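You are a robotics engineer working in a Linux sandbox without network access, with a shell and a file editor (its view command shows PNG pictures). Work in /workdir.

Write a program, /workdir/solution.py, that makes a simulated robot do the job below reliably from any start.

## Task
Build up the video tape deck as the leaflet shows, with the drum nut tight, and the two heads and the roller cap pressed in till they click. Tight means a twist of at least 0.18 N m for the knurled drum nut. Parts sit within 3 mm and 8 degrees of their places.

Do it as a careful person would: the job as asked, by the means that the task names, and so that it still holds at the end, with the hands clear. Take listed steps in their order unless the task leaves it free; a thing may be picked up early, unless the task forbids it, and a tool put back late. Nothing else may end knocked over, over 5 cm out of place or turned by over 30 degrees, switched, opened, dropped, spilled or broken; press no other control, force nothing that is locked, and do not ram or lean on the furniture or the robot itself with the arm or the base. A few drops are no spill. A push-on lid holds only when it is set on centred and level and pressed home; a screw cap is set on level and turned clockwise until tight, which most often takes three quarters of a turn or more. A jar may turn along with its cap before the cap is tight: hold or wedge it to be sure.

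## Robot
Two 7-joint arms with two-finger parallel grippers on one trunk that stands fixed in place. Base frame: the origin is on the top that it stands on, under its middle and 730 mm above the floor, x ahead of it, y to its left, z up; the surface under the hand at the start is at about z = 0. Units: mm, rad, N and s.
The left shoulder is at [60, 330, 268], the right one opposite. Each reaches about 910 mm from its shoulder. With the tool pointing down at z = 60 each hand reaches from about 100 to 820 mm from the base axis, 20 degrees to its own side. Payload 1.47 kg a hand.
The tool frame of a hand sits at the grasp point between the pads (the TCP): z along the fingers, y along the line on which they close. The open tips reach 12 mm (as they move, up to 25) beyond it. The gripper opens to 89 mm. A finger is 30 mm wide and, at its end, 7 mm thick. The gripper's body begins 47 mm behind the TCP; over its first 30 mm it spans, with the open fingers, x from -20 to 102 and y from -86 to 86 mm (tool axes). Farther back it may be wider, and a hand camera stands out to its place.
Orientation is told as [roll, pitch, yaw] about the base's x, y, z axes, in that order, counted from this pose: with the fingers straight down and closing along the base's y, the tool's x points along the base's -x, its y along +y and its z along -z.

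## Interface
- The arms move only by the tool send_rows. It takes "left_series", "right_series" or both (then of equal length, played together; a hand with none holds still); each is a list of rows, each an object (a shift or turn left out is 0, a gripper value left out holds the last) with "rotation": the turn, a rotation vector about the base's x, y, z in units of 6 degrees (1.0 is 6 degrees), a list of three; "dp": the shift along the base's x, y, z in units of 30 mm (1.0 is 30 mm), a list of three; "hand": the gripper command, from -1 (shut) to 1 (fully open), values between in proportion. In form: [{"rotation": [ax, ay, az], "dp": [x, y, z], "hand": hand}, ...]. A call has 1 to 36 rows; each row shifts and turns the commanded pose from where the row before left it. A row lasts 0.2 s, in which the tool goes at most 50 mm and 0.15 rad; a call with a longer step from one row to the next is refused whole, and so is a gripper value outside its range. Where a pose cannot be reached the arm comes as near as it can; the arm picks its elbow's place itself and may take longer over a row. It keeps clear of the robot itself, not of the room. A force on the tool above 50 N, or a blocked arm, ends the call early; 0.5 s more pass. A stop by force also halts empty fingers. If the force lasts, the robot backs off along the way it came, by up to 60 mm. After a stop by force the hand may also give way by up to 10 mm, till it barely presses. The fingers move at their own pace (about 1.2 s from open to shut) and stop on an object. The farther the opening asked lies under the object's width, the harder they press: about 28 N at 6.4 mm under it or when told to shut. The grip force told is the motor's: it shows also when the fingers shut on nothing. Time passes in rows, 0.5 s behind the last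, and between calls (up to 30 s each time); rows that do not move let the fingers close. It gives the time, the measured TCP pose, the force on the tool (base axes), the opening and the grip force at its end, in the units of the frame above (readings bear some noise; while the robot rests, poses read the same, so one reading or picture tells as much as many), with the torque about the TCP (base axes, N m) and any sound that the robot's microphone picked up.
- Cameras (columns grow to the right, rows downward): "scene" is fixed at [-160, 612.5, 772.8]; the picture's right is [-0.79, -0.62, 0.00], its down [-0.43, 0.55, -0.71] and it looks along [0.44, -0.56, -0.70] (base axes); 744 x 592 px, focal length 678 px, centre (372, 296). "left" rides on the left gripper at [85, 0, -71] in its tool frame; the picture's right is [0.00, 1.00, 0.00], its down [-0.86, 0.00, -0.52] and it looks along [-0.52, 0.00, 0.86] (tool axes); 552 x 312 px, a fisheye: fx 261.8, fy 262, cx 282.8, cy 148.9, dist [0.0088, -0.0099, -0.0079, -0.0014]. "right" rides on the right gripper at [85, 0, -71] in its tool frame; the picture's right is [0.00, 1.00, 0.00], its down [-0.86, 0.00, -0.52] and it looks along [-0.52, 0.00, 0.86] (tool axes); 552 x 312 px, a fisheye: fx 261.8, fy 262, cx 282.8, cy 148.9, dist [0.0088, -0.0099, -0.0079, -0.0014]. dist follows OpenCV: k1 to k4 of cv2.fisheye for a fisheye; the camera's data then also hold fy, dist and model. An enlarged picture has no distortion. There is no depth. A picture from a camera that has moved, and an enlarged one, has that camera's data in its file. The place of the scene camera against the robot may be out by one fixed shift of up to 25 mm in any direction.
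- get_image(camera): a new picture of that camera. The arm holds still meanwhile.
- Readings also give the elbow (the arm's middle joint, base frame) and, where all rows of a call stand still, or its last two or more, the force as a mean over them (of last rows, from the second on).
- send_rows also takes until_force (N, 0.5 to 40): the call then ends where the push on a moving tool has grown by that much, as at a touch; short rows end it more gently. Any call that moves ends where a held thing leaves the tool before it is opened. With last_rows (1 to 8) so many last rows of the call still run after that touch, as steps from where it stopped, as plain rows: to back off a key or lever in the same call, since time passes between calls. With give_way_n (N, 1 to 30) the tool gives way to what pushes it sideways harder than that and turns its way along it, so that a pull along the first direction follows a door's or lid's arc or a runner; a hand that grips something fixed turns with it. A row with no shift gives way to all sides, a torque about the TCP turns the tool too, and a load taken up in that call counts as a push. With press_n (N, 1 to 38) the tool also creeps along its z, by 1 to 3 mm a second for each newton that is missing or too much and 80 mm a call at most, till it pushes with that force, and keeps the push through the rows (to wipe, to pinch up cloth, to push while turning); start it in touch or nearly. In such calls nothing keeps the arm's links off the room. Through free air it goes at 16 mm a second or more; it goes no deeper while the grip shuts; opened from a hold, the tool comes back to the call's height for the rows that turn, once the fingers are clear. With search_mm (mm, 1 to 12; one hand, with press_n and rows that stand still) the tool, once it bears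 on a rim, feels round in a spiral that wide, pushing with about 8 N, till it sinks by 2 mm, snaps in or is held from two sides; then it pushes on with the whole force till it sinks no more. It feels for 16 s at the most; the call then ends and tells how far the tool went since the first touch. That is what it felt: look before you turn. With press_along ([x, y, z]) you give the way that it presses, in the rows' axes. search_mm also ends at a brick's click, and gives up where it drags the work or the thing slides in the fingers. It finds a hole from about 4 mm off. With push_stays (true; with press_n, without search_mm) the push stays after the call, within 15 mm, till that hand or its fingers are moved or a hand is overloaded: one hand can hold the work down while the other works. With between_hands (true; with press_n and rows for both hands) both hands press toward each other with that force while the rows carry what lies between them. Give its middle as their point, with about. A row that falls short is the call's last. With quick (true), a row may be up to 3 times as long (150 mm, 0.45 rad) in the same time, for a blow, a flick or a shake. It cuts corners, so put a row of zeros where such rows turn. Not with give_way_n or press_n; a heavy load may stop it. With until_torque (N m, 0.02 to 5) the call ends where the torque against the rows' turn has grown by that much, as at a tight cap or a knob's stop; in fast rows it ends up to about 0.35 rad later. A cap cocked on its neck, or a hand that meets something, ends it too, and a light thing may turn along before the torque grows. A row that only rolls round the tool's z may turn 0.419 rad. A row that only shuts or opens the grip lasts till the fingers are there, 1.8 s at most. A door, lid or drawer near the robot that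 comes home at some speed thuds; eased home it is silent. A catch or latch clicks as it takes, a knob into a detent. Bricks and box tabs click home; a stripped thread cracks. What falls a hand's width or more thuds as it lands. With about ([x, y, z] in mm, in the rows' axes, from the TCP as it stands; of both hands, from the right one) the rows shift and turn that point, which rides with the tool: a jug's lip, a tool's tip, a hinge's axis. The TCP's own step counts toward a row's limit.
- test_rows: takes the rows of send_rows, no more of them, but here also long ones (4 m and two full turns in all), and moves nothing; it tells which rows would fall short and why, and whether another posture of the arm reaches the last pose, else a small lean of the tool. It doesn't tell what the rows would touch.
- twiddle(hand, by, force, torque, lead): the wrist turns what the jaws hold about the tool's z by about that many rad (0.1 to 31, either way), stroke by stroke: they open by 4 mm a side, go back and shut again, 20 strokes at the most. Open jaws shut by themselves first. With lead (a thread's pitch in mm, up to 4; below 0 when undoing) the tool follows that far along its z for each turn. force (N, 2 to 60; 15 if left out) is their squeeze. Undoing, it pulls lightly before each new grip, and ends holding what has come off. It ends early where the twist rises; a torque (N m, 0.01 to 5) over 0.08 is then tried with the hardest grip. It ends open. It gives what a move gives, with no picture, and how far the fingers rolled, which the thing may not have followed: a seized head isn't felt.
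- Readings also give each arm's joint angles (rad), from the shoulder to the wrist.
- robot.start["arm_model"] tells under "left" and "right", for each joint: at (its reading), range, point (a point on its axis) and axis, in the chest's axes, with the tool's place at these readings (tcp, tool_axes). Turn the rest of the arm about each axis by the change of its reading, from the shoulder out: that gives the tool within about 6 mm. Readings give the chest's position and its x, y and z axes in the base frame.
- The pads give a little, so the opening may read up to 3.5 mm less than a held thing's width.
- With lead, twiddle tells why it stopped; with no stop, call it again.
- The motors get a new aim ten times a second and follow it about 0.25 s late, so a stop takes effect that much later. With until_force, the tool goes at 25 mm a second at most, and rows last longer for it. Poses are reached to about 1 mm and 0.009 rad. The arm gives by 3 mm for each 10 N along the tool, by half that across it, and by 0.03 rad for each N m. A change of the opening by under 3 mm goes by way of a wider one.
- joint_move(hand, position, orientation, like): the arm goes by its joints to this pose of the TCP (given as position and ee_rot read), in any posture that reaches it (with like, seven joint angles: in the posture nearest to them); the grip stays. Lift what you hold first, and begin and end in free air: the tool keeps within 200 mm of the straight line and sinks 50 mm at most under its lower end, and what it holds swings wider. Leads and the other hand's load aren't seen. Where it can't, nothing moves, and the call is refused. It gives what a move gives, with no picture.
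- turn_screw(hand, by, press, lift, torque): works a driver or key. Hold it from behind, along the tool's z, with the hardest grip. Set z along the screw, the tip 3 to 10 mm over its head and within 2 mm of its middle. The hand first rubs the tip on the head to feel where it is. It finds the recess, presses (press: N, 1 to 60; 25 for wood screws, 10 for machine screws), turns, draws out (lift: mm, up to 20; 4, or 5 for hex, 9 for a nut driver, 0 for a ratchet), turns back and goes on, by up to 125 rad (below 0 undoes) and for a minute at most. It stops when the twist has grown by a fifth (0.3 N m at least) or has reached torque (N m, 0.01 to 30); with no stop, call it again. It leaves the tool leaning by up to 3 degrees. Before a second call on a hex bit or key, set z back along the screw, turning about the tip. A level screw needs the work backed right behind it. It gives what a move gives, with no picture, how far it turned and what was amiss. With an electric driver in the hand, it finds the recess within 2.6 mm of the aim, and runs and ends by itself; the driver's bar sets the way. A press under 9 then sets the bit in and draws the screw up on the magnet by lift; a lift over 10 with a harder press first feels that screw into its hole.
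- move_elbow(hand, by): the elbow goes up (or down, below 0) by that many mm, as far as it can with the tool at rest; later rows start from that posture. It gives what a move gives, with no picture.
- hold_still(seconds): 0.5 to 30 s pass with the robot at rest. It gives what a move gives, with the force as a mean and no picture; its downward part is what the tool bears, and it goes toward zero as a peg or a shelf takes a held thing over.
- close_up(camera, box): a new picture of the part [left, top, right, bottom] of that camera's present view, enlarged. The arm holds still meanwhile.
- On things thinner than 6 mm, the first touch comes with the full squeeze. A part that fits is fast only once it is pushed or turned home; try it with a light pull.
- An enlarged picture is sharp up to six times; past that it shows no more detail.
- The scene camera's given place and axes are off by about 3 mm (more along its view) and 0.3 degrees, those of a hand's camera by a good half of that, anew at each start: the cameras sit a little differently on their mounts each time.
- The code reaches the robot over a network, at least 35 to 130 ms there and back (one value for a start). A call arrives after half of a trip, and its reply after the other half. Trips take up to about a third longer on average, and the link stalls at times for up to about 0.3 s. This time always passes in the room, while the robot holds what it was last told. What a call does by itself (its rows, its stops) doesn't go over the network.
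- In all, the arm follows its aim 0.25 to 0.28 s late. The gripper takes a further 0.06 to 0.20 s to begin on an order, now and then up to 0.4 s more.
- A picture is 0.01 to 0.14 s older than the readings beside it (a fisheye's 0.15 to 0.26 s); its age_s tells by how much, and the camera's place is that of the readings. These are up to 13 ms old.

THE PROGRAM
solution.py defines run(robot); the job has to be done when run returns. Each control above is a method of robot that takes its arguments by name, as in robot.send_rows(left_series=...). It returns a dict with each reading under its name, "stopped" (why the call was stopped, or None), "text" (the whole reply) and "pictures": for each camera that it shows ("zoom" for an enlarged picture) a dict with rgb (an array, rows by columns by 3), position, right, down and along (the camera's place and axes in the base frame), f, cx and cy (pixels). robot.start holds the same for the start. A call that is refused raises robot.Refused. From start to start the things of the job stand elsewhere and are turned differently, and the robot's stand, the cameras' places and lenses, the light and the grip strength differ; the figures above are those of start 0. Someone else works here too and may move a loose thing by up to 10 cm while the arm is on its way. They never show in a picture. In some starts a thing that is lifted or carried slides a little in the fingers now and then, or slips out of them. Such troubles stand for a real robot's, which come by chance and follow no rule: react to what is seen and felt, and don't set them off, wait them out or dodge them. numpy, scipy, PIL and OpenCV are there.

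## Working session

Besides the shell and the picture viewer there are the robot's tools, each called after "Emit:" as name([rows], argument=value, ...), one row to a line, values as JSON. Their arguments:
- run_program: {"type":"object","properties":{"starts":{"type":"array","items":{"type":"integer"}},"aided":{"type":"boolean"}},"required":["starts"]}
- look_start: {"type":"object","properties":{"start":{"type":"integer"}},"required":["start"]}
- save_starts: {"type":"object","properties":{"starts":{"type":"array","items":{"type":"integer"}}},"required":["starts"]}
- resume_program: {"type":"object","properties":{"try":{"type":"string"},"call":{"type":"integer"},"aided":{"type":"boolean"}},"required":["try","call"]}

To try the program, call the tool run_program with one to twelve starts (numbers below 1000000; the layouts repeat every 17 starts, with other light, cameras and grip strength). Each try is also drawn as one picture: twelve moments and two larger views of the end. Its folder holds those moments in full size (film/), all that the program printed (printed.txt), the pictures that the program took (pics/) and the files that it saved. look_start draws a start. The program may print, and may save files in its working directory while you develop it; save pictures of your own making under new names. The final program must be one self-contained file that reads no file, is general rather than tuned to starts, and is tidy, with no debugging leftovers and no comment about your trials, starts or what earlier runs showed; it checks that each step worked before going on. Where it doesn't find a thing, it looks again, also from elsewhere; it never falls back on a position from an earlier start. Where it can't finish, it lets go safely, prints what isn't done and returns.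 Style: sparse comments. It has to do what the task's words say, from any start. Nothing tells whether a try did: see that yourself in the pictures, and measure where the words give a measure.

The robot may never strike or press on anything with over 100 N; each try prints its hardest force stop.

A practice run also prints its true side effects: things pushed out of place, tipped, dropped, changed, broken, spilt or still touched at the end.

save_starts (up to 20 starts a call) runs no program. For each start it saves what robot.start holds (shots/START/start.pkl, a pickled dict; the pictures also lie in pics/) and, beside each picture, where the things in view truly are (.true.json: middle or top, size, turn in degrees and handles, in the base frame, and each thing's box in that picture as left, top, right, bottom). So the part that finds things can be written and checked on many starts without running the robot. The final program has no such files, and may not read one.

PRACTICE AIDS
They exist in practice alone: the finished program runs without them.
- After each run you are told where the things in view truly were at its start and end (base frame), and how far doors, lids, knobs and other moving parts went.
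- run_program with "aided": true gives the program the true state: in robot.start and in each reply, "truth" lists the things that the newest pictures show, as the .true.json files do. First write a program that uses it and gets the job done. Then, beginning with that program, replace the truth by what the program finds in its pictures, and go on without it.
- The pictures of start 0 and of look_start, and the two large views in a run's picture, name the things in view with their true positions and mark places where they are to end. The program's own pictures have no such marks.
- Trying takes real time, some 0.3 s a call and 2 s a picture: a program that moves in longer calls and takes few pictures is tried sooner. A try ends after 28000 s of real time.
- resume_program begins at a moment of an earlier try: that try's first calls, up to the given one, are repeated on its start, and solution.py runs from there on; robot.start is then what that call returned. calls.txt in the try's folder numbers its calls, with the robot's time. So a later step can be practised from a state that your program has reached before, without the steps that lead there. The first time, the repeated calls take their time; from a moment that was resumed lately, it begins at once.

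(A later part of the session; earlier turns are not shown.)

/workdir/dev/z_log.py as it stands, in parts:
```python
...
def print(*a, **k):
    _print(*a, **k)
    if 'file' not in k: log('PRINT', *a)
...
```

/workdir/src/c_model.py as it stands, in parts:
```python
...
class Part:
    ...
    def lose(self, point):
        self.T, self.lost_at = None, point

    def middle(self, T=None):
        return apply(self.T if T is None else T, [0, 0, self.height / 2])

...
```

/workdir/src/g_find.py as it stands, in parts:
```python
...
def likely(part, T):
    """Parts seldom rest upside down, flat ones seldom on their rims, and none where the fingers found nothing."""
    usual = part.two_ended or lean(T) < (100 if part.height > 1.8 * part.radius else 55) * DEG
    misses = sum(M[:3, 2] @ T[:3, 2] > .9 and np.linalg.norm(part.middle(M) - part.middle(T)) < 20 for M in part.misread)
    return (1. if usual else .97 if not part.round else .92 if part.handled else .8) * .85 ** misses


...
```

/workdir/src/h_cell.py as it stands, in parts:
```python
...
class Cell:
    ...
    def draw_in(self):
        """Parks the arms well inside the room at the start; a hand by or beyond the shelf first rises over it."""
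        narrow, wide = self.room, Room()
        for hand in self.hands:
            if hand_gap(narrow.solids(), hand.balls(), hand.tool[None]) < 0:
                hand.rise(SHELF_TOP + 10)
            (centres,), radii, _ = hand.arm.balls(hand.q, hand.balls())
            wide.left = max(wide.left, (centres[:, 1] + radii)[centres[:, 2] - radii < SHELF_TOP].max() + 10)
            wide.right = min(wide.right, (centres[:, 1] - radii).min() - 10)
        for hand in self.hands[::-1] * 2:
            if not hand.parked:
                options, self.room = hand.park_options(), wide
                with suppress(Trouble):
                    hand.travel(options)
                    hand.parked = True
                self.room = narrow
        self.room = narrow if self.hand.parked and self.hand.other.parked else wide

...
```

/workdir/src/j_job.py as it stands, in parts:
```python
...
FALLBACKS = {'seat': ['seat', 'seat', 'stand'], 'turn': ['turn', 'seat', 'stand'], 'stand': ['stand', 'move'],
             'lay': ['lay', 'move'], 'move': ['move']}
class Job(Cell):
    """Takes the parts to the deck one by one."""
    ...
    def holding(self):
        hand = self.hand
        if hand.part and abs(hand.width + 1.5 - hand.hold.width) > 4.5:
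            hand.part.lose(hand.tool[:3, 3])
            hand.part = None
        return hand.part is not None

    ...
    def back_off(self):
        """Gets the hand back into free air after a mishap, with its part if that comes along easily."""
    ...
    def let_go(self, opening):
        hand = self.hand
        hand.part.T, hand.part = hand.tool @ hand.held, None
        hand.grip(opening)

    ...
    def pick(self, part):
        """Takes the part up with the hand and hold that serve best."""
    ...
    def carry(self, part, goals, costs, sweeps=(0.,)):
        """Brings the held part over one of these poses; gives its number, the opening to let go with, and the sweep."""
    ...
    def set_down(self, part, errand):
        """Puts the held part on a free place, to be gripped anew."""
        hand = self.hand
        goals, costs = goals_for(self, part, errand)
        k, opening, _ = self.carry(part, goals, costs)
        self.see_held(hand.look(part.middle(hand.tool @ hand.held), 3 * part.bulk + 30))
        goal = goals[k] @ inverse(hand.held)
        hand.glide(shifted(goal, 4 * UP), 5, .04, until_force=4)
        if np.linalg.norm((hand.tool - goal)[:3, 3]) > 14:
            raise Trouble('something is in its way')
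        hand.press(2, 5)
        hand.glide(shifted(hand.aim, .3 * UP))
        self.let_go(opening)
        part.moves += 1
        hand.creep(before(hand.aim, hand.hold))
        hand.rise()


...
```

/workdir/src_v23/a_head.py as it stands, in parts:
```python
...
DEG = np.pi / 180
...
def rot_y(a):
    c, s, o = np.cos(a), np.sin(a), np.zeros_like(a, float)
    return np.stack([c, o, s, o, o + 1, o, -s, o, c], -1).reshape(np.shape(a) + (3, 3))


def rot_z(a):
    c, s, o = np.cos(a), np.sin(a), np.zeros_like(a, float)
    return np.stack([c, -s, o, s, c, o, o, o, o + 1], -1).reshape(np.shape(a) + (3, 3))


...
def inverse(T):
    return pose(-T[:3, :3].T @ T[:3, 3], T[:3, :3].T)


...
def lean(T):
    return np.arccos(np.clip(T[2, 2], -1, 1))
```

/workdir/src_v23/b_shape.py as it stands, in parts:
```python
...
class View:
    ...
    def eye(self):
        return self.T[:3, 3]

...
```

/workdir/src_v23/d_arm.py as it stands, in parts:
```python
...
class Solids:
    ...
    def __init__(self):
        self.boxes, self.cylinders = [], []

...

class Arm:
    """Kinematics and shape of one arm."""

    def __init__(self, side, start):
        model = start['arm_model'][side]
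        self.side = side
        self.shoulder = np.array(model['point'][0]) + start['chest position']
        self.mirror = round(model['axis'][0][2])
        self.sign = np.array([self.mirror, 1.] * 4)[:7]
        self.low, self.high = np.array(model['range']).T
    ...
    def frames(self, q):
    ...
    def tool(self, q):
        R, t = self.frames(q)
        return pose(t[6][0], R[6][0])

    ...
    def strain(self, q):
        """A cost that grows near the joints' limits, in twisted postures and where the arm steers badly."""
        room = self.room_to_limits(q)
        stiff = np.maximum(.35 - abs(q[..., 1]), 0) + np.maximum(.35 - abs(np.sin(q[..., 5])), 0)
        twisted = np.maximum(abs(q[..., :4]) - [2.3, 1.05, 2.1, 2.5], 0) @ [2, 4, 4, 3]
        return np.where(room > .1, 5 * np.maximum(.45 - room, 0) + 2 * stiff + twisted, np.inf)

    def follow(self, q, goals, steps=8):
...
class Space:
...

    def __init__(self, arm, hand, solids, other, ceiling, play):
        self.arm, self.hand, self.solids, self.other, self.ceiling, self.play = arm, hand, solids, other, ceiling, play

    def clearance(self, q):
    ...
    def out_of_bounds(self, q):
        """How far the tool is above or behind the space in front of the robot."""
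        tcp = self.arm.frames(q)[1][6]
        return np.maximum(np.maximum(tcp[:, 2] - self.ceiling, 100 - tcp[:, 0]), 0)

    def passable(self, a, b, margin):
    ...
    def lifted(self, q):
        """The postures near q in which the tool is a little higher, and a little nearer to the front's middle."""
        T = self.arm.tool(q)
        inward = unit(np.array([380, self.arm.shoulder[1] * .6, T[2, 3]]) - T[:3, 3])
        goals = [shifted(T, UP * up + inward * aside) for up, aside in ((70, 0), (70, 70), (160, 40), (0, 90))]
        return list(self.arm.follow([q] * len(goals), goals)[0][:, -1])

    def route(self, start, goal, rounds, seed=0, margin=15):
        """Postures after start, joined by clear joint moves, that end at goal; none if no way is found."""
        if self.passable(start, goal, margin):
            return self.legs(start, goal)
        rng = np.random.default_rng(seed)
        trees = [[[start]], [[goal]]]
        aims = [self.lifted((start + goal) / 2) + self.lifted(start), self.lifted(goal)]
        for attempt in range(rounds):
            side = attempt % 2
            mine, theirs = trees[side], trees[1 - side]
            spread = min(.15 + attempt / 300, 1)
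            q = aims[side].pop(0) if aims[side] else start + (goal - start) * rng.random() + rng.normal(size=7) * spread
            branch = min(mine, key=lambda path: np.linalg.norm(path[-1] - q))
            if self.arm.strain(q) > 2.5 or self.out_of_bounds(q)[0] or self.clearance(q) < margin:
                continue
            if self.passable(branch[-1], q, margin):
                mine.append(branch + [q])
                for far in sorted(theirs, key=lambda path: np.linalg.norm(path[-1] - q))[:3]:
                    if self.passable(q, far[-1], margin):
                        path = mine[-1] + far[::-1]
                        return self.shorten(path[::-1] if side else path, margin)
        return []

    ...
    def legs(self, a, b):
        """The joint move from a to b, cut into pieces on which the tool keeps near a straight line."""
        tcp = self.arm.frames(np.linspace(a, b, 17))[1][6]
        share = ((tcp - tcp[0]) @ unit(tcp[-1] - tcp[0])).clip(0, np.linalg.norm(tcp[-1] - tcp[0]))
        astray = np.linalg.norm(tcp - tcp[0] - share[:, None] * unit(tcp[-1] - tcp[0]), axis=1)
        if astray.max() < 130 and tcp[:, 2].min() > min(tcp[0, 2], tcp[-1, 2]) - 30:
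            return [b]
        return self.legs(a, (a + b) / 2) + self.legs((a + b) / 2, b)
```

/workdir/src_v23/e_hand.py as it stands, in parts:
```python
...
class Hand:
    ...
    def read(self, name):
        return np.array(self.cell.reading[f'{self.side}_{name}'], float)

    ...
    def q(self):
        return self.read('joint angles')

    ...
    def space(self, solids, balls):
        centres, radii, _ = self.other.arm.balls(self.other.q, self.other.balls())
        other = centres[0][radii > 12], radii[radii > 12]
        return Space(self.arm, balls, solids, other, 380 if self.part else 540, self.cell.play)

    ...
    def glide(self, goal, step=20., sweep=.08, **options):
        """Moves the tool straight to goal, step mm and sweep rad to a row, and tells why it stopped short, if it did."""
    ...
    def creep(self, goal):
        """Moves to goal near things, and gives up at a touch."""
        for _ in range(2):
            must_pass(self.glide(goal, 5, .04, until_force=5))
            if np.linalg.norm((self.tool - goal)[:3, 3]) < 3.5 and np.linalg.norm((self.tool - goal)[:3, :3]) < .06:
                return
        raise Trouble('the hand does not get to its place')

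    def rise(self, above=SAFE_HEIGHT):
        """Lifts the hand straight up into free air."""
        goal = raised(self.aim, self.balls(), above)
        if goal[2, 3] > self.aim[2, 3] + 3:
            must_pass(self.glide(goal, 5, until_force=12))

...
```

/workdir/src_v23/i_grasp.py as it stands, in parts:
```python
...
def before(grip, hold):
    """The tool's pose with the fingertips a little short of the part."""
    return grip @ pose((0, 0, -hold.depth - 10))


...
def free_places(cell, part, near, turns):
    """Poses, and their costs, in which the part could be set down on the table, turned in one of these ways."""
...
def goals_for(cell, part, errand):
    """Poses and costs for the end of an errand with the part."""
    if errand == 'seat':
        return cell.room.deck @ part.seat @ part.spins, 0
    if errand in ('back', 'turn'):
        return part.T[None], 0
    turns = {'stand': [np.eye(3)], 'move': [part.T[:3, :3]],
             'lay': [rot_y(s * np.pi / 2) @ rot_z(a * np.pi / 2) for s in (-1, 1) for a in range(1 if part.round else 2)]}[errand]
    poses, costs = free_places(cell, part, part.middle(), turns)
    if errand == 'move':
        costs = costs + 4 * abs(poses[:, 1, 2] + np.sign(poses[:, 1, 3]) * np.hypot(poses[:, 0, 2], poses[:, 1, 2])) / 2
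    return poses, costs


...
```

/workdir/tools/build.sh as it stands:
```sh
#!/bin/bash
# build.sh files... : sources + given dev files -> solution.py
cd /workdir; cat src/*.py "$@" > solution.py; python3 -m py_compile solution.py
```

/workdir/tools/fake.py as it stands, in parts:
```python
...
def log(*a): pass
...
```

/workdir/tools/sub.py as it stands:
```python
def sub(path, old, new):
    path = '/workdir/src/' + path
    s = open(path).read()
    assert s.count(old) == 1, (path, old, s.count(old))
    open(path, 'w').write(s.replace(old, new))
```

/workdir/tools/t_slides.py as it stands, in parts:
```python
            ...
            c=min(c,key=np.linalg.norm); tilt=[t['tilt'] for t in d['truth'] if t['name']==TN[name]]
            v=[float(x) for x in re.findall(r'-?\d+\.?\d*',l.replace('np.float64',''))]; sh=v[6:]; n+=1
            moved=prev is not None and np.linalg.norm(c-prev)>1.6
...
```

```bash
cd /workdir; python3 - <<'EOF'
exec(open('tools/sub.py').read())
sub('g_find.py', '''    return (1. if usual else .97 if not part.round else .92 if part.handled else .8) * .85 ** misses''', '''    return (1. if usual else .8 if not part.handled else .92 if part.round else .97) * .85 ** misses''')
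sub('d_arm.py', '''        return np.where(room > .1, 5 * np.maximum(.45 - room, 0) + 2 * stiff + twisted, np.inf)
''', '''        return np.where(room > .1, 5 * np.maximum(.45 - room, 0) + 2 * stiff + twisted + 8 * bent_back(q), np.inf)
''')
sub('d_arm.py', '''class Arm:
''', '''def bent_back(q):
    """How far the wrist is bent back; the robot does not keep to such postures in a joint move."""
    return np.maximum(-q[..., 5], 0) * np.maximum(1.5 - abs(q[..., 4]), 0)


class Arm:
''')
sub('d_arm.py', '''    def __init__(self, arm, hand, solids, other, ceiling, play):
        self.arm, self.hand, self.solids, self.other, self.ceiling, self.play = arm, hand, solids, other, ceiling, play
''', '''    def __init__(self, arm, hand, solids, other, loaded, play):
        self.arm, self.hand, self.solids, self.other, self.play = arm, hand, solids, other, play
        self.ceiling, self.stride = (380, .9) if loaded else (540, np.inf)
''')
sub('d_arm.py', '''        """How far the tool is above or behind the space in front of the robot."""
        tcp = self.arm.frames(q)[1][6]
        return np.maximum(np.maximum(tcp[:, 2] - self.ceiling, 100 - tcp[:, 0]), 0)
''', '''        """How far the tool is above or behind the space in front of the robot, or the wrist bent back."""
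        tcp = self.arm.frames(q)[1][6]
        return np.maximum(np.maximum(tcp[:, 2] - self.ceiling, 100 - tcp[:, 0]), 200 * bent_back(q))
''')
sub('d_arm.py', '''        aims = [self.lifted((start + goal) / 2) + self.lifted(start), self.lifted(goal)]
''', '''        middle = (start + goal) / 2
        middle[5] = 1.3 if bent_back(middle) else middle[5]
        aims = [self.lifted(middle) + self.lifted(start), self.lifted(goal)]
''')
sub('d_arm.py', '''        if astray.max() < 130 and tcp[:, 2].min() > min(tcp[0, 2], tcp[-1, 2]) - 30:''', '''        if astray.max() < 130 and tcp[:, 2].min() > min(tcp[0, 2], tcp[-1, 2]) - 30 and abs(b - a).max() < self.stride:''')
sub('e_hand.py', '''380 if self.part else 540, self.cell.play)''', '''self.part is not None, self.cell.play)''')
EOF
cat tools/t_plan.py tools/fake.py tools/t_park.py
```

```text
exec(open('/workdir/tools/fake.py').read())
for k in map(int,sys.argv[1:]):
    c=Job(FakeRobot(k)); c.draw_in(); t0=time.time()
    c.room.__dict__.update(pickle.load(open(W+'out/surv%d.pkl'%k,'rb'))[0]); line=[]
    for p,g in zip(c.parts,GT[k]['parts']): p.T=g['T']
    c.find=lambda p: c.use(c.hands_for(p.middle())[0]) and []
    def take(p,views,reach,options):
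        hand,hold=c.hand,reach.hold; errand=c.errands[0]
        c.s+='%s%s%.0f%s'%('' if errand=='seat' else errand,'*'*int(np.sign(hand.arm.shoulder[1])!=np.sign(p.T[1,3])),with_toll(options,hand.toll())[0][0],'p%.0f'%(hold.pitch/DEG) if abs(hold.pitch)>.01 else '')
        i=hand.travel(options); p.T=reach.poses[i]; hand.part,hand.hold,hand.held=p,hold,inverse(hold.T); c.robot.r[hand.side+'_width']=hold.width
        c.s+='T'*(c.play<1); c.play=1.; goals,costs=goals_for(c,p,errand); q=hand.q; m=c.robot.moves
        i,_,sw=c.carry(p,goals,costs,NUT_STROKES if p.screws and errand=='seat' else (0.,)); p.T=goals[i]
        if sw==1: c.s+='short'
        if abs(hand.q-q)[4]>2: c.s+='FLIP'
        if c.robot.moves-m>2: c.s+='m%d'%(c.robot.moves-m)
        p.moves+=1; p.fitted=errand=='seat'
    c.take=take
    for p in c.parts:
        c.s=''
        for rep in range(4):
            c.play=1.
            try: c.pick(p)
            except Trouble as e: c.s+='(%s: %s)'%(p.name,e); break
            finally: c.hand.part=None
            if p.fitted: break
            c.s+='>'
        p.fitted=True; line.append(c.s)
    print(k,' '.join(line),c.robot.moves,'%.0fs'%(time.time()-t0),flush=True)
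exec(open('/workdir/tools/data.py').read())
def log(*a): pass
for _f in sorted(glob.glob(W+'src/[i-z]_*.py')): exec(compile(open(_f).read(),_f,'exec'))
class FakeRobot:
    class Refused(Exception): pass
    def __init__(s,k):
        s.start=pickle.load(open(W+'shots/%d/start.pkl'%k,'rb')); s.r=dict(s.start); s.r['stopped']=None; s.moves=0
    def joint_move(s,hand,position,orientation,like):
        s.r=dict(s.r); s.r[hand+'_position']=position; s.r[hand+'_ee_rot']=orientation; s.r[hand+'_joint angles']=like; s.moves+=1; return s.r
def _send_rows(s,left_series=None,right_series=None,**k):
    side='left' if left_series else 'right'; rows=left_series or right_series; arm=Arm(side,s.start); s.r=dict(s.r)
    q=np.array(s.r[side+'_joint angles']); T=arm.tool(q)
    for r in rows: T=nudge(T,np.r_[np.array(r.get('dp',[0,0,0]))*30,np.array(r.get('rotation',[0,0,0]))*6*DEG])
    q2=arm.follow(q,T[None])[0][0,-1]; s.trail=getattr(s,'trail',[])+[(side,q,q2)]; T=arm.tool(q2)
    s.r[side+'_joint angles']=q2; s.r[side+'_position']=T[:3,3]; s.r[side+'_ee_rot']=Rotation.from_matrix(T[:3,:3]@DOWN).as_euler('xyz'); return s.r
FakeRobot.send_rows=_send_rows
_jm=FakeRobot.joint_move
def _joint_move(s,hand,position,orientation,like):
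    s.trail=getattr(s,'trail',[])+[(hand,np.array(s.r[hand+'_joint angles']),np.array(like))]; return _jm(s,hand,position,orientation,like)
FakeRobot.joint_move=_joint_move
exec(open('/workdir/tools/fake.py').read())
np.set_printoptions(precision=0, suppress=True, linewidth=200)
for k in map(int,sys.argv[1:]):
    c=Job(FakeRobot(k)); s=c.robot.start; y=c.hands[0].tool[1,3]; narrow=c.room
    try: c.draw_in()
    except Trouble as e: print(k,'TROUBLE',e); continue
    post=[round(float(h.space(c.room.solids(SAFE_HEIGHT),h.balls()).clearance(h.q))) for h in c.hands]
    S=Solids(); S.add_box((230,465,0),(700,620,376)); gaps=[]
    for side,a,b in c.robot.trail:
        if side=='left':
            cs,r,link=c.hands[0].arm.balls(np.linspace(a,b,20),hand_balls(89)); g=(S.distance(cs)-r).min(1); gaps+=[round(g[0]),round(g.min())]
    print(k,round(y),post,c.room is narrow,gaps,'BAD'*int(min(gaps[1::2])<min(25,gaps[0]-3) or min(post)<5),flush=True)
```

```bash
cd /workdir; grep BAD out/park.txt; python3 - <<'EOF'
exec(open('tools/sub.py').read())
sub('h_cell.py', '''hand.tool[None]) < 0:''', '''hand.tool[None]) < 50:''')
EOF
K=$(ls shots | sort -n | tr '\n' ' '); echo $K | wc -w; A=$(echo $K | tr ' ' '\n' | awk 'NR%2'); B=$(echo $K | tr ' ' '\n' | awk 'NR%2==0'); (python3 tools/t_park.py $A > out/park_a.txt 2>&1 &); timeout 500 python3 tools/t_park.py $B > out/park_b.txt 2>&1; sleep 10; cat out/park_a.txt out/park_b.txt | wc -l; grep -h "BAD\|TROUBLE\|False" out/park_a.txt out/park_b.txt
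```

```text
240 348 [41, 49] True [29, 4] BAD
117 328 [41, 49] True [48, 7] BAD
119 326 [41, 49] True [50, 17] BAD
122 362 [47, 49] True [14, 9, 62, 48, 48, 48] BAD
298 353 [42, 49] True [23, 8] BAD
237 313 [42, 49] True [64, 17] BAD
137
137
122 362 [47, 49] True [14, 9, 62, 48, 48, 48] BAD
```

```bash
cd /workdir; python3 - <<'EOF'
exec(open('tools/sub.py').read())
sub('i_grasp.py', '''    turns = {'stand': [np.eye(3)], 'move': [part.T[:3, :3]],
             'lay': [rot_y(s * np.pi / 2) @ rot_z(a * np.pi / 2) for s in (-1, 1) for a in range(1 if part.round else 2)]}[errand]
    poses, costs = free_places(cell, part, part.middle(), turns)
    if errand == 'move':
''', '''    flat = part.height < 1.3 * part.radius  # such a part is best let go on a slant, from which it tips onto its base
    sides = [rot_y(tilt * DEG) @ rot_z(spin * DEG) for tilt in [-90, 90] + [-58, 58] * int(flat) for spin in (0, 90)[:2 - part.round]]
    poses, costs = free_places(cell, part, part.middle(), {'stand': [np.eye(3)], 'move': [part.T[:3, :3]], 'lay': sides}[errand])
    if errand == 'lay' and flat:
        costs = costs + 5 * (poses[:, 2, 2] < .1)
    if errand == 'move':
''')
sub('j_job.py', '''        part.moves += 1
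''', '''        part.moves += 1
        if errand == 'lay' and lean(part.T) < 75 * DEG:
            part.lose(part.middle())
''')
EOF
cat > dev/z_flip.py <<'EOF'

_errands, _goals = errands, goals_for
FLIPPING = {'on': False}
def errands(part):
    return [('flip', 0)] if FLIPPING['on'] else _errands(part)
def goals_for(cell, part, errand):
    if errand != 'flip': return _goals(cell, part, errand)
    poses, costs = free_places(cell, part, part.middle(), [rot_y(s * (108 if part.keel else 120) * DEG) for s in (-1, 1)])
    poses[:, 2, 3] += 5
    return poses, costs
FALLBACKS['flip'] = ['flip']
def flip_one(self, part):
    try:
        FLIPPING['on'] = True; self.play = 1.
        self.pick(part)
        goals, costs = goals_for(self, part, 'flip')
        k, opening, _ = self.carry(part, goals, costs)
        self.hand.glide(goals[k] @ inverse(self.hand.held), 5, .04, until_force=4)
        self.let_go(opening + 6)
        self.hand.creep(before(self.hand.aim, self.hand.hold)); self.hand.rise()
        print('FLIPPED', part.name)
        part.lose(part.middle())
    except (Trouble, self.robot.Refused) as t:
        log('flip', part.name, t); self.back_off()
        if self.holding(): self.set_down(part, 'back')
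    FLIPPING['on'] = False
_fit = Job.fit_part
def fit_part(self, part):
    if not part.two_ended and part.moves == 0: flip_one(self, part)
    _fit(self, part)
Job.fit_part = fit_part
EOF
(python3 tools/t_plan.py 0 1 2 4 5 6 7 8 > out/p0.txt 2>&1 &); timeout 560 python3 tools/t_plan.py 10 11 12 13 14 15 16 > out/p1.txt 2>&1; cat out/p0.txt out/p1.txt
```

```text
0 move2p-90>stand9p60m4>4m4 5p-15 9p-15m5 2 stand8p-30>2 4 6p-15 5p-15m4 2m4 3 1 2 1 7p-30m4 102 124s
1 5p-15m6 3m7 2 3 move*7p44m10>stand4p-30m4>3 5p-15 6p-15m9 4m4 3m4 4p-15m8 stand14p60T>6 4 1 4m3 122 99s
2 5p-15m4 5p-30m4 3 2 8 4p15m3 3p-15 2 4 6p-30 2 *2m3 1 3 72 61s
4 6p-15 4m4 4 7p-15 5 3 4 3 5m4 5p-15 1 4 2 4p-30m6 87 69s
5 4p-15m4 4p-15 5p-15m6 3 6m3 move5p-90m4>stand8p-30m4>4m5 4m6 move3p90>stand11p-45m4>3 4p-15m3 6p-15m5 2m4 move7p90>6p-15m3 3m4 3m5 135 137s
10 4 4 3 5p-15 5 4 5p-15 3 5p-15 5 4p-15 *2 1 1 69 57s
11 2m4 move5p22>stand9p60m5>5 1 2 3 *7p-15m4 3 3m4 5p-15m3 *3p-30 2 4m4 3p-15 4p15m6 85 105s
12 stand*8p60m6>2 5 3m3 2 stand5p-15>4 stand10p-30m4>3 4 4m3 3p-15m3 4 1 2m3 2 4p-15m4 88 87s
13 2p-15m3 8p-15m6 3 3 4m3 4p-15m4 4p-15 *4p-15 move2p-90>stand11p-45m4>3 4m6 3m3 5 2 3 101 86s
14 5p-30m3 2p-15 4p-30m4 6 4m3 5 2 2 4m4 3m4 2m3 4 5 1 80 60s
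15 *5 *5p-15m4 4m5 3m4 stand7p-15>3m4 3m4 8m10 8p-30 4p-15m6 6m8 2m4 3 5m4 2 118 87s
16 3p-15m3 1 1 2 stand9p-45m3>3 3 9p-30m4 4 3 2 5p-30m4 6 1 3 79 60s
```

```bash
cd /workdir; sleep 60; cat out/p0.txt | tail -3; tools/build.sh dev/z_log.py dev/z_flip.py
```

```text
4 6p-15 4m4 4 7p-15 5 3 4 3 5m4 5p-15 1 4 2 4p-30m6 87 69s
5 4p-15m4 4p-15 5p-15m6 3 6m3 move5p-90m4>stand8p-30m4>4m5 4m6 move3p90>stand11p-45m4>3 4p-15m3 6p-15m5 2m4 move7p90>6p-15m3 3m4 3m5 135 137s
6 4 move*2p-22>stand*10p60m9>3 1 4 8 4 4 2 4 4 2 *3 3p-15 3 96 87s
```

Emit:
run_program(starts=[134,135,210,229,284,296], aided=true)

```text
start 134: the program ran to its end; ended at 2631 s after 1294 calls; force stops 0; side effects: none; picture: runs/031_start134/film.png
truly, at the start (base frame, mm): video tape deck middle [205.0, 12.0, 42.0], turned 107.0 degrees; large white gear middle [461.0, -197.0, 19.0], turned 100.0 degrees; small blue gear middle [241.0, -348.0, 19.0], turned 50.0 degrees; grey reel table middle [310.0, -224.0, 22.0], turned -100.0 degrees; black reel table middle [320.0, -403.0, 22.0], turned -153.0 degrees; orange clutch wheel middle [227.0, -186.0, 17.0], turned -44.0 degrees; dull lower drum middle [273.0, 232.0, 18.0], turned -117.0 degrees; green-topped head drum middle [504.0, 260.0, 17.0], turned 136.0 degrees; white guide roller middle [148.0, 256.0, 13.0], turned -177.0 degrees; white guide roller middle [481.0, 445.0, 13.0], turned -30.0 degrees; rubber pinch roller middle [472.0, -258.0, 20.0], turned 52.0 degrees; knurled drum nut middle [270.0, 444.0, 7.0], turned -49.0 degrees; red erase head middle [508.0, 64.0, 15.0], turned -27.0 degrees; silver sound head middle [409.0, 48.0, 15.0], turned -20.0 degrees; yellow roller cap middle [223.0, -295.0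, 15.0], turned 101.0 degrees; tape deck leaflet middle [645.0, -12.0, 133.0], turned -91.0 degrees
truly, at the end (base frame, mm): video tape deck middle [205.0, 12.0, 42.0], turned 107.0 degrees; large white gear middle [177.0, 100.0, 47.0], turned 105.0 degrees; small blue gear middle [221.0, 113.0, 47.0], turned 9.0 degrees; grey reel table middle [281.0, -40.0, 50.0], turned 49.0 degrees; black reel table middle [255.0, 46.0, 50.0], turned -132.0 degrees; orange clutch wheel middle [268.0, 3.0, 47.0], turned -103.0 degrees; dull lower drum middle [165.0, -23.0, 49.0], turned -104.0 degrees; green-topped head drum middle [165.0, -23.0, 66.0], turned -134.0 degrees; white guide roller middle [183.0, 37.0, 52.0], turned -145.0 degrees; white guide roller middle [205.0, -65.0, 52.0], turned 16.0 degrees; rubber pinch roller middle [110.0, 92.0, 50.0], turned -97.0 degrees; knurled drum nut middle [165.0, -23.0, 81.0], turned 135.0 degrees; red erase head middle [176.0, -109.0, 49.0], turned 107.0 degrees; silver sound head middle [120.0, 39.0, 49.0], turned -73.0 degrees; yellow roller cap middle [110.0, 92.0, 68.0], turned -64.0 degrees; parts carton middle [343.0, 563.0, 343.0], turned 170.0 degrees
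lower drum: it does not go on
FLIPPED head drum
FLIPPED large gear
FLIPPED clutch wheel
FLIPPED black reel
FLIPPED grey reel
the deck is built
1288 calls 185 pics 2944 s real, 2631 s sim, 487 cpu, 371 MB

start 135: the program ran to its end; ended at 1304 s after 598 calls; force stops 0; side effects: none; picture: runs/031_start135/film.png
truly, at the start (base frame, mm): video tape deck middle [376.0, -24.0, 42.0], turned 3.0 degrees; large white gear middle [512.0, -468.0, 10.0], turned -44.0 degrees; small blue gear middle [521.0, -370.0, 16.0], turned -142.0 degrees; grey reel table middle [165.0, -158.0, 13.0], turned 13.0 degrees; black reel table middle [487.0, -280.0, 22.0], turned -101.0 degrees; orange clutch wheel middle [219.0, -352.0, 19.0], turned 37.0 degrees; dull lower drum middle [448.0, 313.0, 18.0], turned -112.0 degrees; green-topped head drum middle [322.0, 187.0, 17.0], turned -58.0 degrees; white guide roller middle [251.0, 305.0, 22.0], turned -103.0 degrees; white guide roller middle [184.0, 79.0, 13.0], turned 127.0 degrees; rubber pinch roller middle [507.0, -227.0, 20.0], turned 121.0 degrees; knurled drum nut middle [463.0, 394.0, 11.0], turned 114.0 degrees; red erase head middle [306.0, 258.0, 24.0], turned 25.0 degrees; silver sound head middle [509.0, 163.0, 15.0], turned 94.0 degrees; yellow roller cap middle [190.0, -457.0, 6.0], turned 161.0 degrees; bench multimeter range knob middle [300.0, 644.0, 203.0], turned to 0.0 degrees (shut 0.0, open 120.0)
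truly, at the end (base frame, mm): video tape deck middle [376.0, -24.0, 42.0], turned 3.0 degrees; large white gear middle [512.0, -468.0, 10.0], turned -44.0 degrees; small blue gear middle [521.0, -370.0, 16.0], turned -142.0 degrees; grey reel table middle [165.0, -158.0, 13.0], turned 13.0 degrees; black reel table middle [487.0, -280.0, 22.0], turned -101.0 degrees; orange clutch wheel middle [219.0, -352.0, 19.0], turned 37.0 degrees; dull lower drum middle [352.0, 23.0, 49.0], turned -170.0 degrees; green-topped head drum middle [352.0, 23.0, 66.0], turned 14.0 degrees; white guide roller middle [251.0, 305.0, 22.0], turned -103.0 degrees; white guide roller middle [184.0, 79.0, 13.0], turned 127.0 degrees; rubber pinch roller middle [507.0, -227.0, 20.0], turned 121.0 degrees; knurled drum nut middle [391.0, 259.0, 16.0], turned 136.0 degrees; red erase head middle [266.0, 33.0, 49.0], turned 3.0 degrees; silver sound head middle [423.0, 52.0, 49.0], turned 3.0 degrees; yellow roller cap middle [190.0, -457.0, 6.0], turned 161.0 degrees; parts carton middle [343.0, 563.0, 343.0], turned 170.0 degrees
truly, parts that move: bench multimeter range knob turns from 0 (shut) to 120 (open) degrees: 0 at the start, 0 to 0 on the way, 0 at the end
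sound head: it is no longer where it was
FLIPPED head drum
head drum: stopped (left hand): the held thing left the tool
FLIPPED drum nut
drum nut: something is in its way
drum nut: stopped in row 11 (left hand): the held thing left the tool
the drum nut could not be fitted
not done: drum nut, pinch roller, roller cap, guide roller, guide roller, small gear, large gear, clutch wheel, black reel, grey reel
597 calls 106 pics 1468 s real, 1304 s sim, 343 cpu, 368 MB

start 210: the program ran to its end; ended at 2244 s after 1070 calls; force stops 0; side effects: none; picture: runs/031_start210/film.png
truly, at the start (base frame, mm): video tape deck middle [403.0, 4.0, 42.0], turned -91.0 degrees; large white gear middle [456.0, -241.0, 19.0], turned -53.0 degrees; small blue gear middle [253.0, -213.0, 17.0], turned 143.0 degrees; grey reel table middle [186.0, -150.0, 13.0], turned -84.0 degrees; black reel table middle [242.0, -413.0, 22.0], turned 53.0 degrees; orange clutch wheel middle [176.0, 17.0, 10.0], turned -105.0 degrees; dull lower drum middle [426.0, 225.0, 18.0], turned 154.0 degrees; green-topped head drum middle [317.0, 324.0, 17.0], turned -149.0 degrees; white guide roller middle [487.0, 217.0, 22.0], turned 90.0 degrees; white guide roller middle [185.0, 161.0, 13.0], turned -36.0 degrees; rubber pinch roller middle [269.0, -309.0, 20.0], turned -67.0 degrees; knurled drum nut middle [183.0, 215.0, 7.0], turned 158.0 degrees; red erase head middle [202.0, 313.0, 7.0], turned -113.0 degrees; silver sound head middle [259.0, 152.0, 15.0], turned -151.0 degrees; yellow roller cap middle [471.0, -407.0, 15.0], turned 69.0 degrees; bench multimeter range knob middle [300.0, 644.0, 203.0], turned to 0.0 degrees (shut 0.0, open 120.0)
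truly, at the end (base frame, mm): video tape deck middle [403.0, 4.0, 42.0], turned -91.0 degrees; large white gear middle [402.0, -88.0, 47.0], turned 18.0 degrees; small blue gear middle [357.0, -87.0, 47.0], turned 15.0 degrees; grey reel table middle [347.0, 78.0, 50.0], turned -1.0 degrees; black reel table middle [344.0, -13.0, 50.0], turned 173.0 degrees; orange clutch wheel middle [345.0, 32.0, 47.0], turned -107.0 degrees; dull lower drum middle [452.0, 25.0, 49.0], turned 122.0 degrees; green-topped head drum middle [452.0, 25.0, 66.0], turned 135.0 degrees; white guide roller middle [427.0, 78.0, 52.0], turned 93.0 degrees; white guide roller middle [416.0, -27.0, 52.0], turned -67.0 degrees; rubber pinch roller middle [468.0, -102.0, 50.0], turned 7.0 degrees; knurled drum nut middle [451.0, 25.0, 81.0], turned 127.0 degrees; red erase head middle [468.0, 110.0, 50.0], turned -91.0 degrees; silver sound head middle [476.0, -48.0, 49.0], turned -92.0 degrees; yellow roller cap middle [468.0, -102.0, 68.0], turned 141.0 degrees; parts carton middle [343.0, 563.0, 343.0], turned 170.0 degrees
truly, parts that move: bench multimeter range knob turns from 0 (shut) to 120 (open) degrees: 0 at the start, 0 to 0 on the way, 0 at the end
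FLIPPED small gear
FLIPPED large gear
FLIPPED grey reel
the deck is built
1067 calls 163 pics 2662 s real, 2244 s sim, 473 cpu, 368 MB

start 229: the program ran to its end; ended at 2518 s after 1209 calls; force stops 0; side effects: none; picture: runs/031_start229/film.png
truly, at the start (base frame, mm): video tape deck middle [296.0, -12.0, 42.0], turned -10.0 degrees; large white gear middle [569.0, -476.0, 10.0], turned -117.0 degrees; small blue gear middle [464.0, -306.0, 19.0], turned 124.0 degrees; grey reel table middle [357.0, -483.0, 18.0], turned -145.0 degrees; black reel table middle [358.0, -341.0, 22.0], turned -38.0 degrees; orange clutch wheel middle [320.0, -231.0, 15.0], turned -105.0 degrees; dull lower drum middle [358.0, 316.0, 18.0], turned 3.0 degrees; green-topped head drum middle [522.0, 245.0, 17.0], turned 105.0 degrees; white guide roller middle [333.0, 244.0, 22.0], turned 112.0 degrees; white guide roller middle [545.0, 379.0, 13.0], turned -4.0 degrees; rubber pinch roller middle [463.0, -183.0, 11.0], turned 13.0 degrees; knurled drum nut middle [215.0, 283.0, 7.0], turned -88.0 degrees; red erase head middle [252.0, 151.0, 24.0], turned -11.0 degrees; silver sound head middle [361.0, 395.0, 15.0], turned 43.0 degrees; yellow roller cap middle [170.0, -449.0, 6.0], turned -22.0 degrees; hot air station power switch middle [423.0, 598.0, 200.0], turned to -0.0 degrees (shut 0.0, open 44.0)
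truly, at the end (base frame, mm): video tape deck middle [222.0, -17.0, 42.0], turned -2.0 degrees; large white gear middle [314.0, -19.0, 47.0], turned 129.0 degrees; small blue gear middle [312.0, -65.0, 47.0], turned 119.0 degrees; grey reel table middle [147.0, -72.0, 50.0], turned -7.0 degrees; black reel table middle [237.0, -76.0, 50.0], turned 37.0 degrees; orange clutch wheel middle [192.0, -74.0, 47.0], turned 179.0 degrees; dull lower drum middle [202.0, 32.0, 49.0], turned -123.0 degrees; green-topped head drum middle [202.0, 32.0, 66.0], turned 58.0 degrees; white guide roller middle [253.0, -4.0, 52.0], turned -10.0 degrees; white guide roller middle [149.0, 8.0, 52.0], turned 129.0 degrees; rubber pinch roller middle [329.0, 47.0, 50.0], turned 176.0 degrees; knurled drum nut middle [202.0, 32.0, 81.0], turned -53.0 degrees; red erase head middle [116.0, 50.0, 49.0], turned -2.0 degrees; silver sound head middle [275.0, 54.0, 49.0], turned -3.0 degrees; yellow roller cap middle [328.0, 46.0, 68.0], turned 124.0 degrees; parts carton middle [343.0, 513.0, 343.0], turned 170.0 degrees
truly, parts that move: hot air station power switch turns from 0 (shut) to 44 (open) degrees: -0 at the start, -0 to -0 on the way, -0 at the end; soldering station power switch turns from 0 (shut) to 44 (open) degrees: -0 at the start, -0 to -0 on the way, -0 at the end
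erase head: stopped (left hand): the held thing left the tool
lower drum: stopped (left hand): the held thing left the tool
drum nut: stopped in row 7 (right hand): the held thing left the tool
FLIPPED small gear
FLIPPED clutch wheel
clutch wheel: stopped in row 7 (right hand): the held thing left the tool
FLIPPED black reel
FLIPPED grey reel
the deck is built
1205 calls 192 pics 2891 s real, 2518 s sim, 504 cpu, 365 MB

start 284: the program ran to its end; ended at 2229 s after 1051 calls; force stops 0; side effects: none; picture: runs/031_start284/film.png
truly, at the start (base frame, mm): video tape deck middle [380.0, 11.0, 42.0], turned -92.0 degrees; large white gear middle [438.0, -313.0, 19.0], turned 36.0 degrees; small blue gear middle [297.0, -411.0, 19.0], turned 173.0 degrees; grey reel table middle [225.0, -372.0, 22.0], turned 142.0 degrees; black reel table middle [187.0, -55.0, 13.0], turned 46.0 degrees; orange clutch wheel middle [476.0, -218.0, 16.0], turned 44.0 degrees; dull lower drum middle [295.0, 323.0, 18.0], turned 12.0 degrees; green-topped head drum middle [441.0, 204.0, 17.0], turned -114.0 degrees; white guide roller middle [513.0, 419.0, 13.0], turned 30.0 degrees; white guide roller middle [532.0, 255.0, 13.0], turned -70.0 degrees; rubber pinch roller middle [203.0, -240.0, 10.0], turned -97.0 degrees; knurled drum nut middle [360.0, 448.0, 7.0], turned 107.0 degrees; red erase head middle [236.0, 296.0, 24.0], turned 104.0 degrees; silver sound head middle [237.0, 169.0, 9.0], turned 136.0 degrees; yellow roller cap middle [354.0, -414.0, 15.0], turned 2.0 degrees; bench multimeter range knob middle [300.0, 644.0, 203.0], turned to 0.0 degrees (shut 0.0, open 120.0)
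truly, at the end (base frame, mm): video tape deck middle [380.0, 11.0, 42.0], turned -92.0 degrees; large white gear middle [379.0, -81.0, 47.0], turned 28.0 degrees; small blue gear middle [333.0, -79.0, 47.0], turned -113.0 degrees; grey reel table middle [325.0, 85.0, 50.0], turned -10.0 degrees; black reel table middle [322.0, -4.0, 50.0], turned -2.0 degrees; orange clutch wheel middle [323.0, 41.0, 47.0], turned 115.0 degrees; dull lower drum middle [429.0, 31.0, 49.0], turned -36.0 degrees; green-topped head drum middle [429.0, 31.0, 66.0], turned -161.0 degrees; white guide roller middle [393.0, -20.0, 52.0], turned -122.0 degrees; white guide roller middle [405.0, 84.0, 52.0], turned -132.0 degrees; rubber pinch roller middle [445.0, -95.0, 50.0], turned 36.0 degrees; knurled drum nut middle [429.0, 31.0, 81.0], turned 47.0 degrees; red erase head middle [446.0, 117.0, 49.0], turned 87.0 degrees; silver sound head middle [452.0, -42.0, 50.0], turned -92.0 degrees; yellow roller cap middle [444.0, -95.0, 68.0], turned 44.0 degrees; parts carton middle [343.0, 563.0, 343.0], turned 170.0 degrees
truly, parts that move: bench multimeter range knob turns from 0 (shut) to 120 (open) degrees: 0 at the start, 0 to 0 on the way, 0 at the end
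FLIPPED clutch wheel
FLIPPED black reel
the deck is built
1049 calls 160 pics 2577 s real, 2229 s sim, 437 cpu, 366 MB

start 296: the program ran to its end; ended at 2248 s after 1071 calls; force stops 0; side effects: none; picture: runs/031_start296/film.png
truly, at the start (base frame, mm): video tape deck middle [228.0, -29.0, 42.0], turned -3.0 degrees; large white gear middle [500.0, -415.0, 15.0], turned -80.0 degrees; small blue gear middle [166.0, -253.0, 17.0], turned -103.0 degrees; grey reel table middle [305.0, -251.0, 22.0], turned -61.0 degrees; black reel table middle [307.0, -366.0, 22.0], turned 79.0 degrees; orange clutch wheel middle [248.0, -480.0, 14.0], turned 132.0 degrees; dull lower drum middle [462.0, 355.0, 18.0], turned 32.0 degrees; green-topped head drum middle [281.0, 380.0, 17.0], turned 150.0 degrees; white guide roller middle [192.0, 116.0, 13.0], turned 60.0 degrees; white guide roller middle [234.0, 302.0, 22.0], turned 91.0 degrees; rubber pinch roller middle [346.0, -174.0, 11.0], turned -132.0 degrees; knurled drum nut middle [334.0, 183.0, 16.0], turned 83.0 degrees; red erase head middle [220.0, 178.0, 24.0], turned 138.0 degrees; silver sound head middle [515.0, 218.0, 15.0], turned 38.0 degrees; yellow roller cap middle [422.0, -494.0, 6.0], turned 102.0 degrees; parts carton middle [293.0, 513.0, 343.0], turned 170.0 degrees
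truly, at the end (base frame, mm): video tape deck middle [228.0, -29.0, 42.0], turned -3.0 degrees; large white gear middle [320.0, -31.0, 47.0], turned -59.0 degrees; small blue gear middle [318.0, -77.0, 47.0], turned -108.0 degrees; grey reel table middle [153.0, -84.0, 50.0], turned 42.0 degrees; black reel table middle [243.0, -88.0, 50.0], turned 168.0 degrees; orange clutch wheel middle [198.0, -86.0, 47.0], turned -168.0 degrees; dull lower drum middle [208.0, 19.0, 49.0], turned -16.0 degrees; green-topped head drum middle [208.0, 19.0, 66.0], turned -3.0 degrees; white guide roller middle [258.0, -17.0, 52.0], turned 118.0 degrees; white guide roller middle [155.0, -4.0, 52.0], turned 163.0 degrees; rubber pinch roller middle [335.0, 34.0, 50.0], turned -13.0 degrees; knurled drum nut middle [208.0, 20.0, 81.0], turned 6.0 degrees; red erase head middle [123.0, 37.0, 49.0], turned 177.0 degrees; silver sound head middle [281.0, 42.0, 49.0], turned -3.0 degrees; yellow roller cap middle [335.0, 34.0, 68.0], turned -111.0 degrees; parts carton middle [293.0, 513.0, 343.0], turned 170.0 degrees
FLIPPED small gear
FLIPPED large gear
FLIPPED clutch wheel
FLIPPED grey reel
the deck is built
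1067 calls 158 pics 2553 s real, 2248 s sim, 417 cpu, 368 MB
```

```bash
cd /workdir; awk '/FLIPPED drum nut/{f=1} f' runs/031_start135/log.txt | grep -v "^  #" | sed 's/np.float64//g; s/  */ /g' | cut -c1-170 | head -150
```

```text
PRINT FLIPPED drum nut
>> search drum nut
>> inspect drum nut
 pin 1 1 [401.77 284.33 16.01] lean 180 share 0.84 edges 0.69
 pin 2 1 [401.8 284.11 15.99] lean 180 share 0.74 edges 0.61
 plan left lay None 1s
 plan right lay None 1s
 plan left move ('3.9', 'pitch 0', array([ 0.1 , 0.28, -13.52]), (26.393121618883583)) 7s
>> take drum nut
>> set_down drum nut
 held [-0.0, -0.1, -0.4] [[-0.0, 0.1, -0.3]] [0.51 0.4 0.26 0.17 0.19 0.19 0.11 0.09]
>> inspect drum nut
 pin 1 1 [429.81 220.45 16.01] lean 180 share 0.90 edges 0.61
 pin 2 1 [429.58 220.22 16. ] lean 180 share 0.78 edges 0.57
 plan left lay None 1s
 plan right lay None 1s
 plan left move ('3.6', 'pitch 0', array([ 0.02, 0.03, -13.52]), (26.387248171651834)) 8s
>> take drum nut
>> set_down drum nut
 held [0.0, 0.4, -0.3] [[-0.0, 0.6, -0.3]] [0.54 0.43 0.24 0.24 0.17 0.16 0.15 0.1 ]
>> inspect drum nut
 pin 1 1 [390.21 260.34 16.01] lean 180 share 0.86 edges 0.66
 pin 2 1 [390.16 259.95 16. ] lean 180 share 0.74 edges 0.58
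 plan left lay None 1s
 plan right lay None 1s
 plan left move ('4.3', 'pitch 0', array([ 0.01, -0.05, -13.52]), (26.388406932176338)) 7s
>> take drum nut
>> set_down drum nut
 held [-0.0, -0.6, -0.3] [[-0.0, -0.2, -0.2]] [0.5 0.38 0.22 0.16 0.17 0.16 0.09 0.08]
>> inspect drum nut
 pin 1 1 [389.65 260.2 16.01] lean 180 share 0.87 edges 0.66
 pin 2 1 [389.59 260.11 16. ] lean 180 share 0.78 edges 0.62
 plan left lay None 1s
 plan right lay None 1s
 plan left move ('4.0', 'pitch 0', array([ 0.03, -0.09, -13.52]), (26.390048743737623)) 7s
>> take drum nut
>> set_down drum nut
 held [-0.0, -0.2, -0.1] [[-0.0, 0.2, -0.6]] [0.51 0.42 0.22 0.16 0.18 0.18 0.15 0.11]
>> inspect drum nut
 pin 1 1 [390.56 260.93 16.01] lean 180 share 0.88 edges 0.68
 pin 2 1 [389.86 260.88 16.01] lean 180 share 0.74 edges 0.57
 plan left lay None 1s
 plan right lay None 1s
 plan left move ('4.2', 'pitch 0', array([ 0.08, -0.05, -13.52]), (26.389904626947683)) 8s
>> take drum nut
 REFUSED joint_move {'hand': 'left', 'position': [389.78, 260.82, 128.44]} it found no way there; nothing moved
>> set_down drum nut
 held [0.0, -0.0, -0.4] [[-0.0, 0.1, -0.4]] [0.56 0.44 0.26 0.15 0.18 0.18 0.12 0.09]
>> inspect drum nut
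 pin 1 1 [390.46 260.19 16.01] lean 180 share 0.88 edges 0.68
 pin 2 1 [390.36 260.18 16. ] lean 180 share 0.78 edges 0.62
 plan left lay None 1s
 plan right lay None 1s
 plan left move ('4.0', 'pitch 0', array([ 0.03, 0.3 , -13.52]), (26.392792713760457)) 7s
>> take drum nut
>> set_down drum nut
 held [-0.0, -0.2, -0.1] [[-0.0, 0.4, -0.9]] [0.52 0.41 0.23 0.14 0.15 0.17 0.14 0.11]
PRINT drum nut: something is in its way
>> back_off
>> search drum nut
>> inspect drum nut
 pin 1 1 [390.48 260.71 16.01] lean 180 share 0.89 edges 0.60
 pin 2 1 [390.43 260.48 16.01] lean 180 share 0.76 edges 0.58
 plan left lay None 1s
 plan right lay None 1s
 plan left move ('4.6', 'pitch 0', array([ 0.3 , 0.01, -13.52]), (26.39313864953118)) 7s
>> take drum nut
>> set_down drum nut
 held [0.0, 0.4, -0.5] [[-0.0, 0.6, -0.3]] [0.51 0.41 0.23 0.23 0.14 0.14 0.13 0.11]
>> inspect drum nut
 pin 1 1 [390.2 260.13 16.01] lean 180 share 0.88 edges 0.65
 pin 2 1 [390.27 260.09 16.01] lean 180 share 0.76 edges 0.61
 plan left lay None 1s
 plan right lay None 1s
 plan left move ('4.1', 'pitch 0', array([ 0.04, 0.3 , -13.52]), (26.393030720178103)) 7s
>> take drum nut
PRINT drum nut: stopped in row 11 (left hand): the held thing left the tool
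>> back_off
>> search drum nut
>> inspect drum nut
 pin 1 1 [390.78 258.83 16.01] lean 180 share 0.89 edges 0.59
 pin 2 1 [390.58 258.39 16. ] lean 180 share 0.75 edges 0.55
 plan left lay None 1s
 plan right lay None 1s
 plan left move ('4.5', 'pitch 0', array([ 0.25, 0.17, -13.52]), (26.393043337240385)) 7s
>> take drum nut
PRINT the drum nut could not be fitted
>> finish
>> set_down drum nut
 held [-0.0, -0.2, -0.4] [[-0.0, 0.1, -0.3]] [0.53 0.42 0.29 0.21 0.2 0.19 0.18 0.1 ]
PRINT not done: drum nut, pinch roller, roller cap, guide roller, guide roller, small gear, large gear, clutch wheel, black reel, grey reel
PRINT 597 calls 106 pics 1468 s real, 1304 s sim, 343 cpu, 368 MB
```

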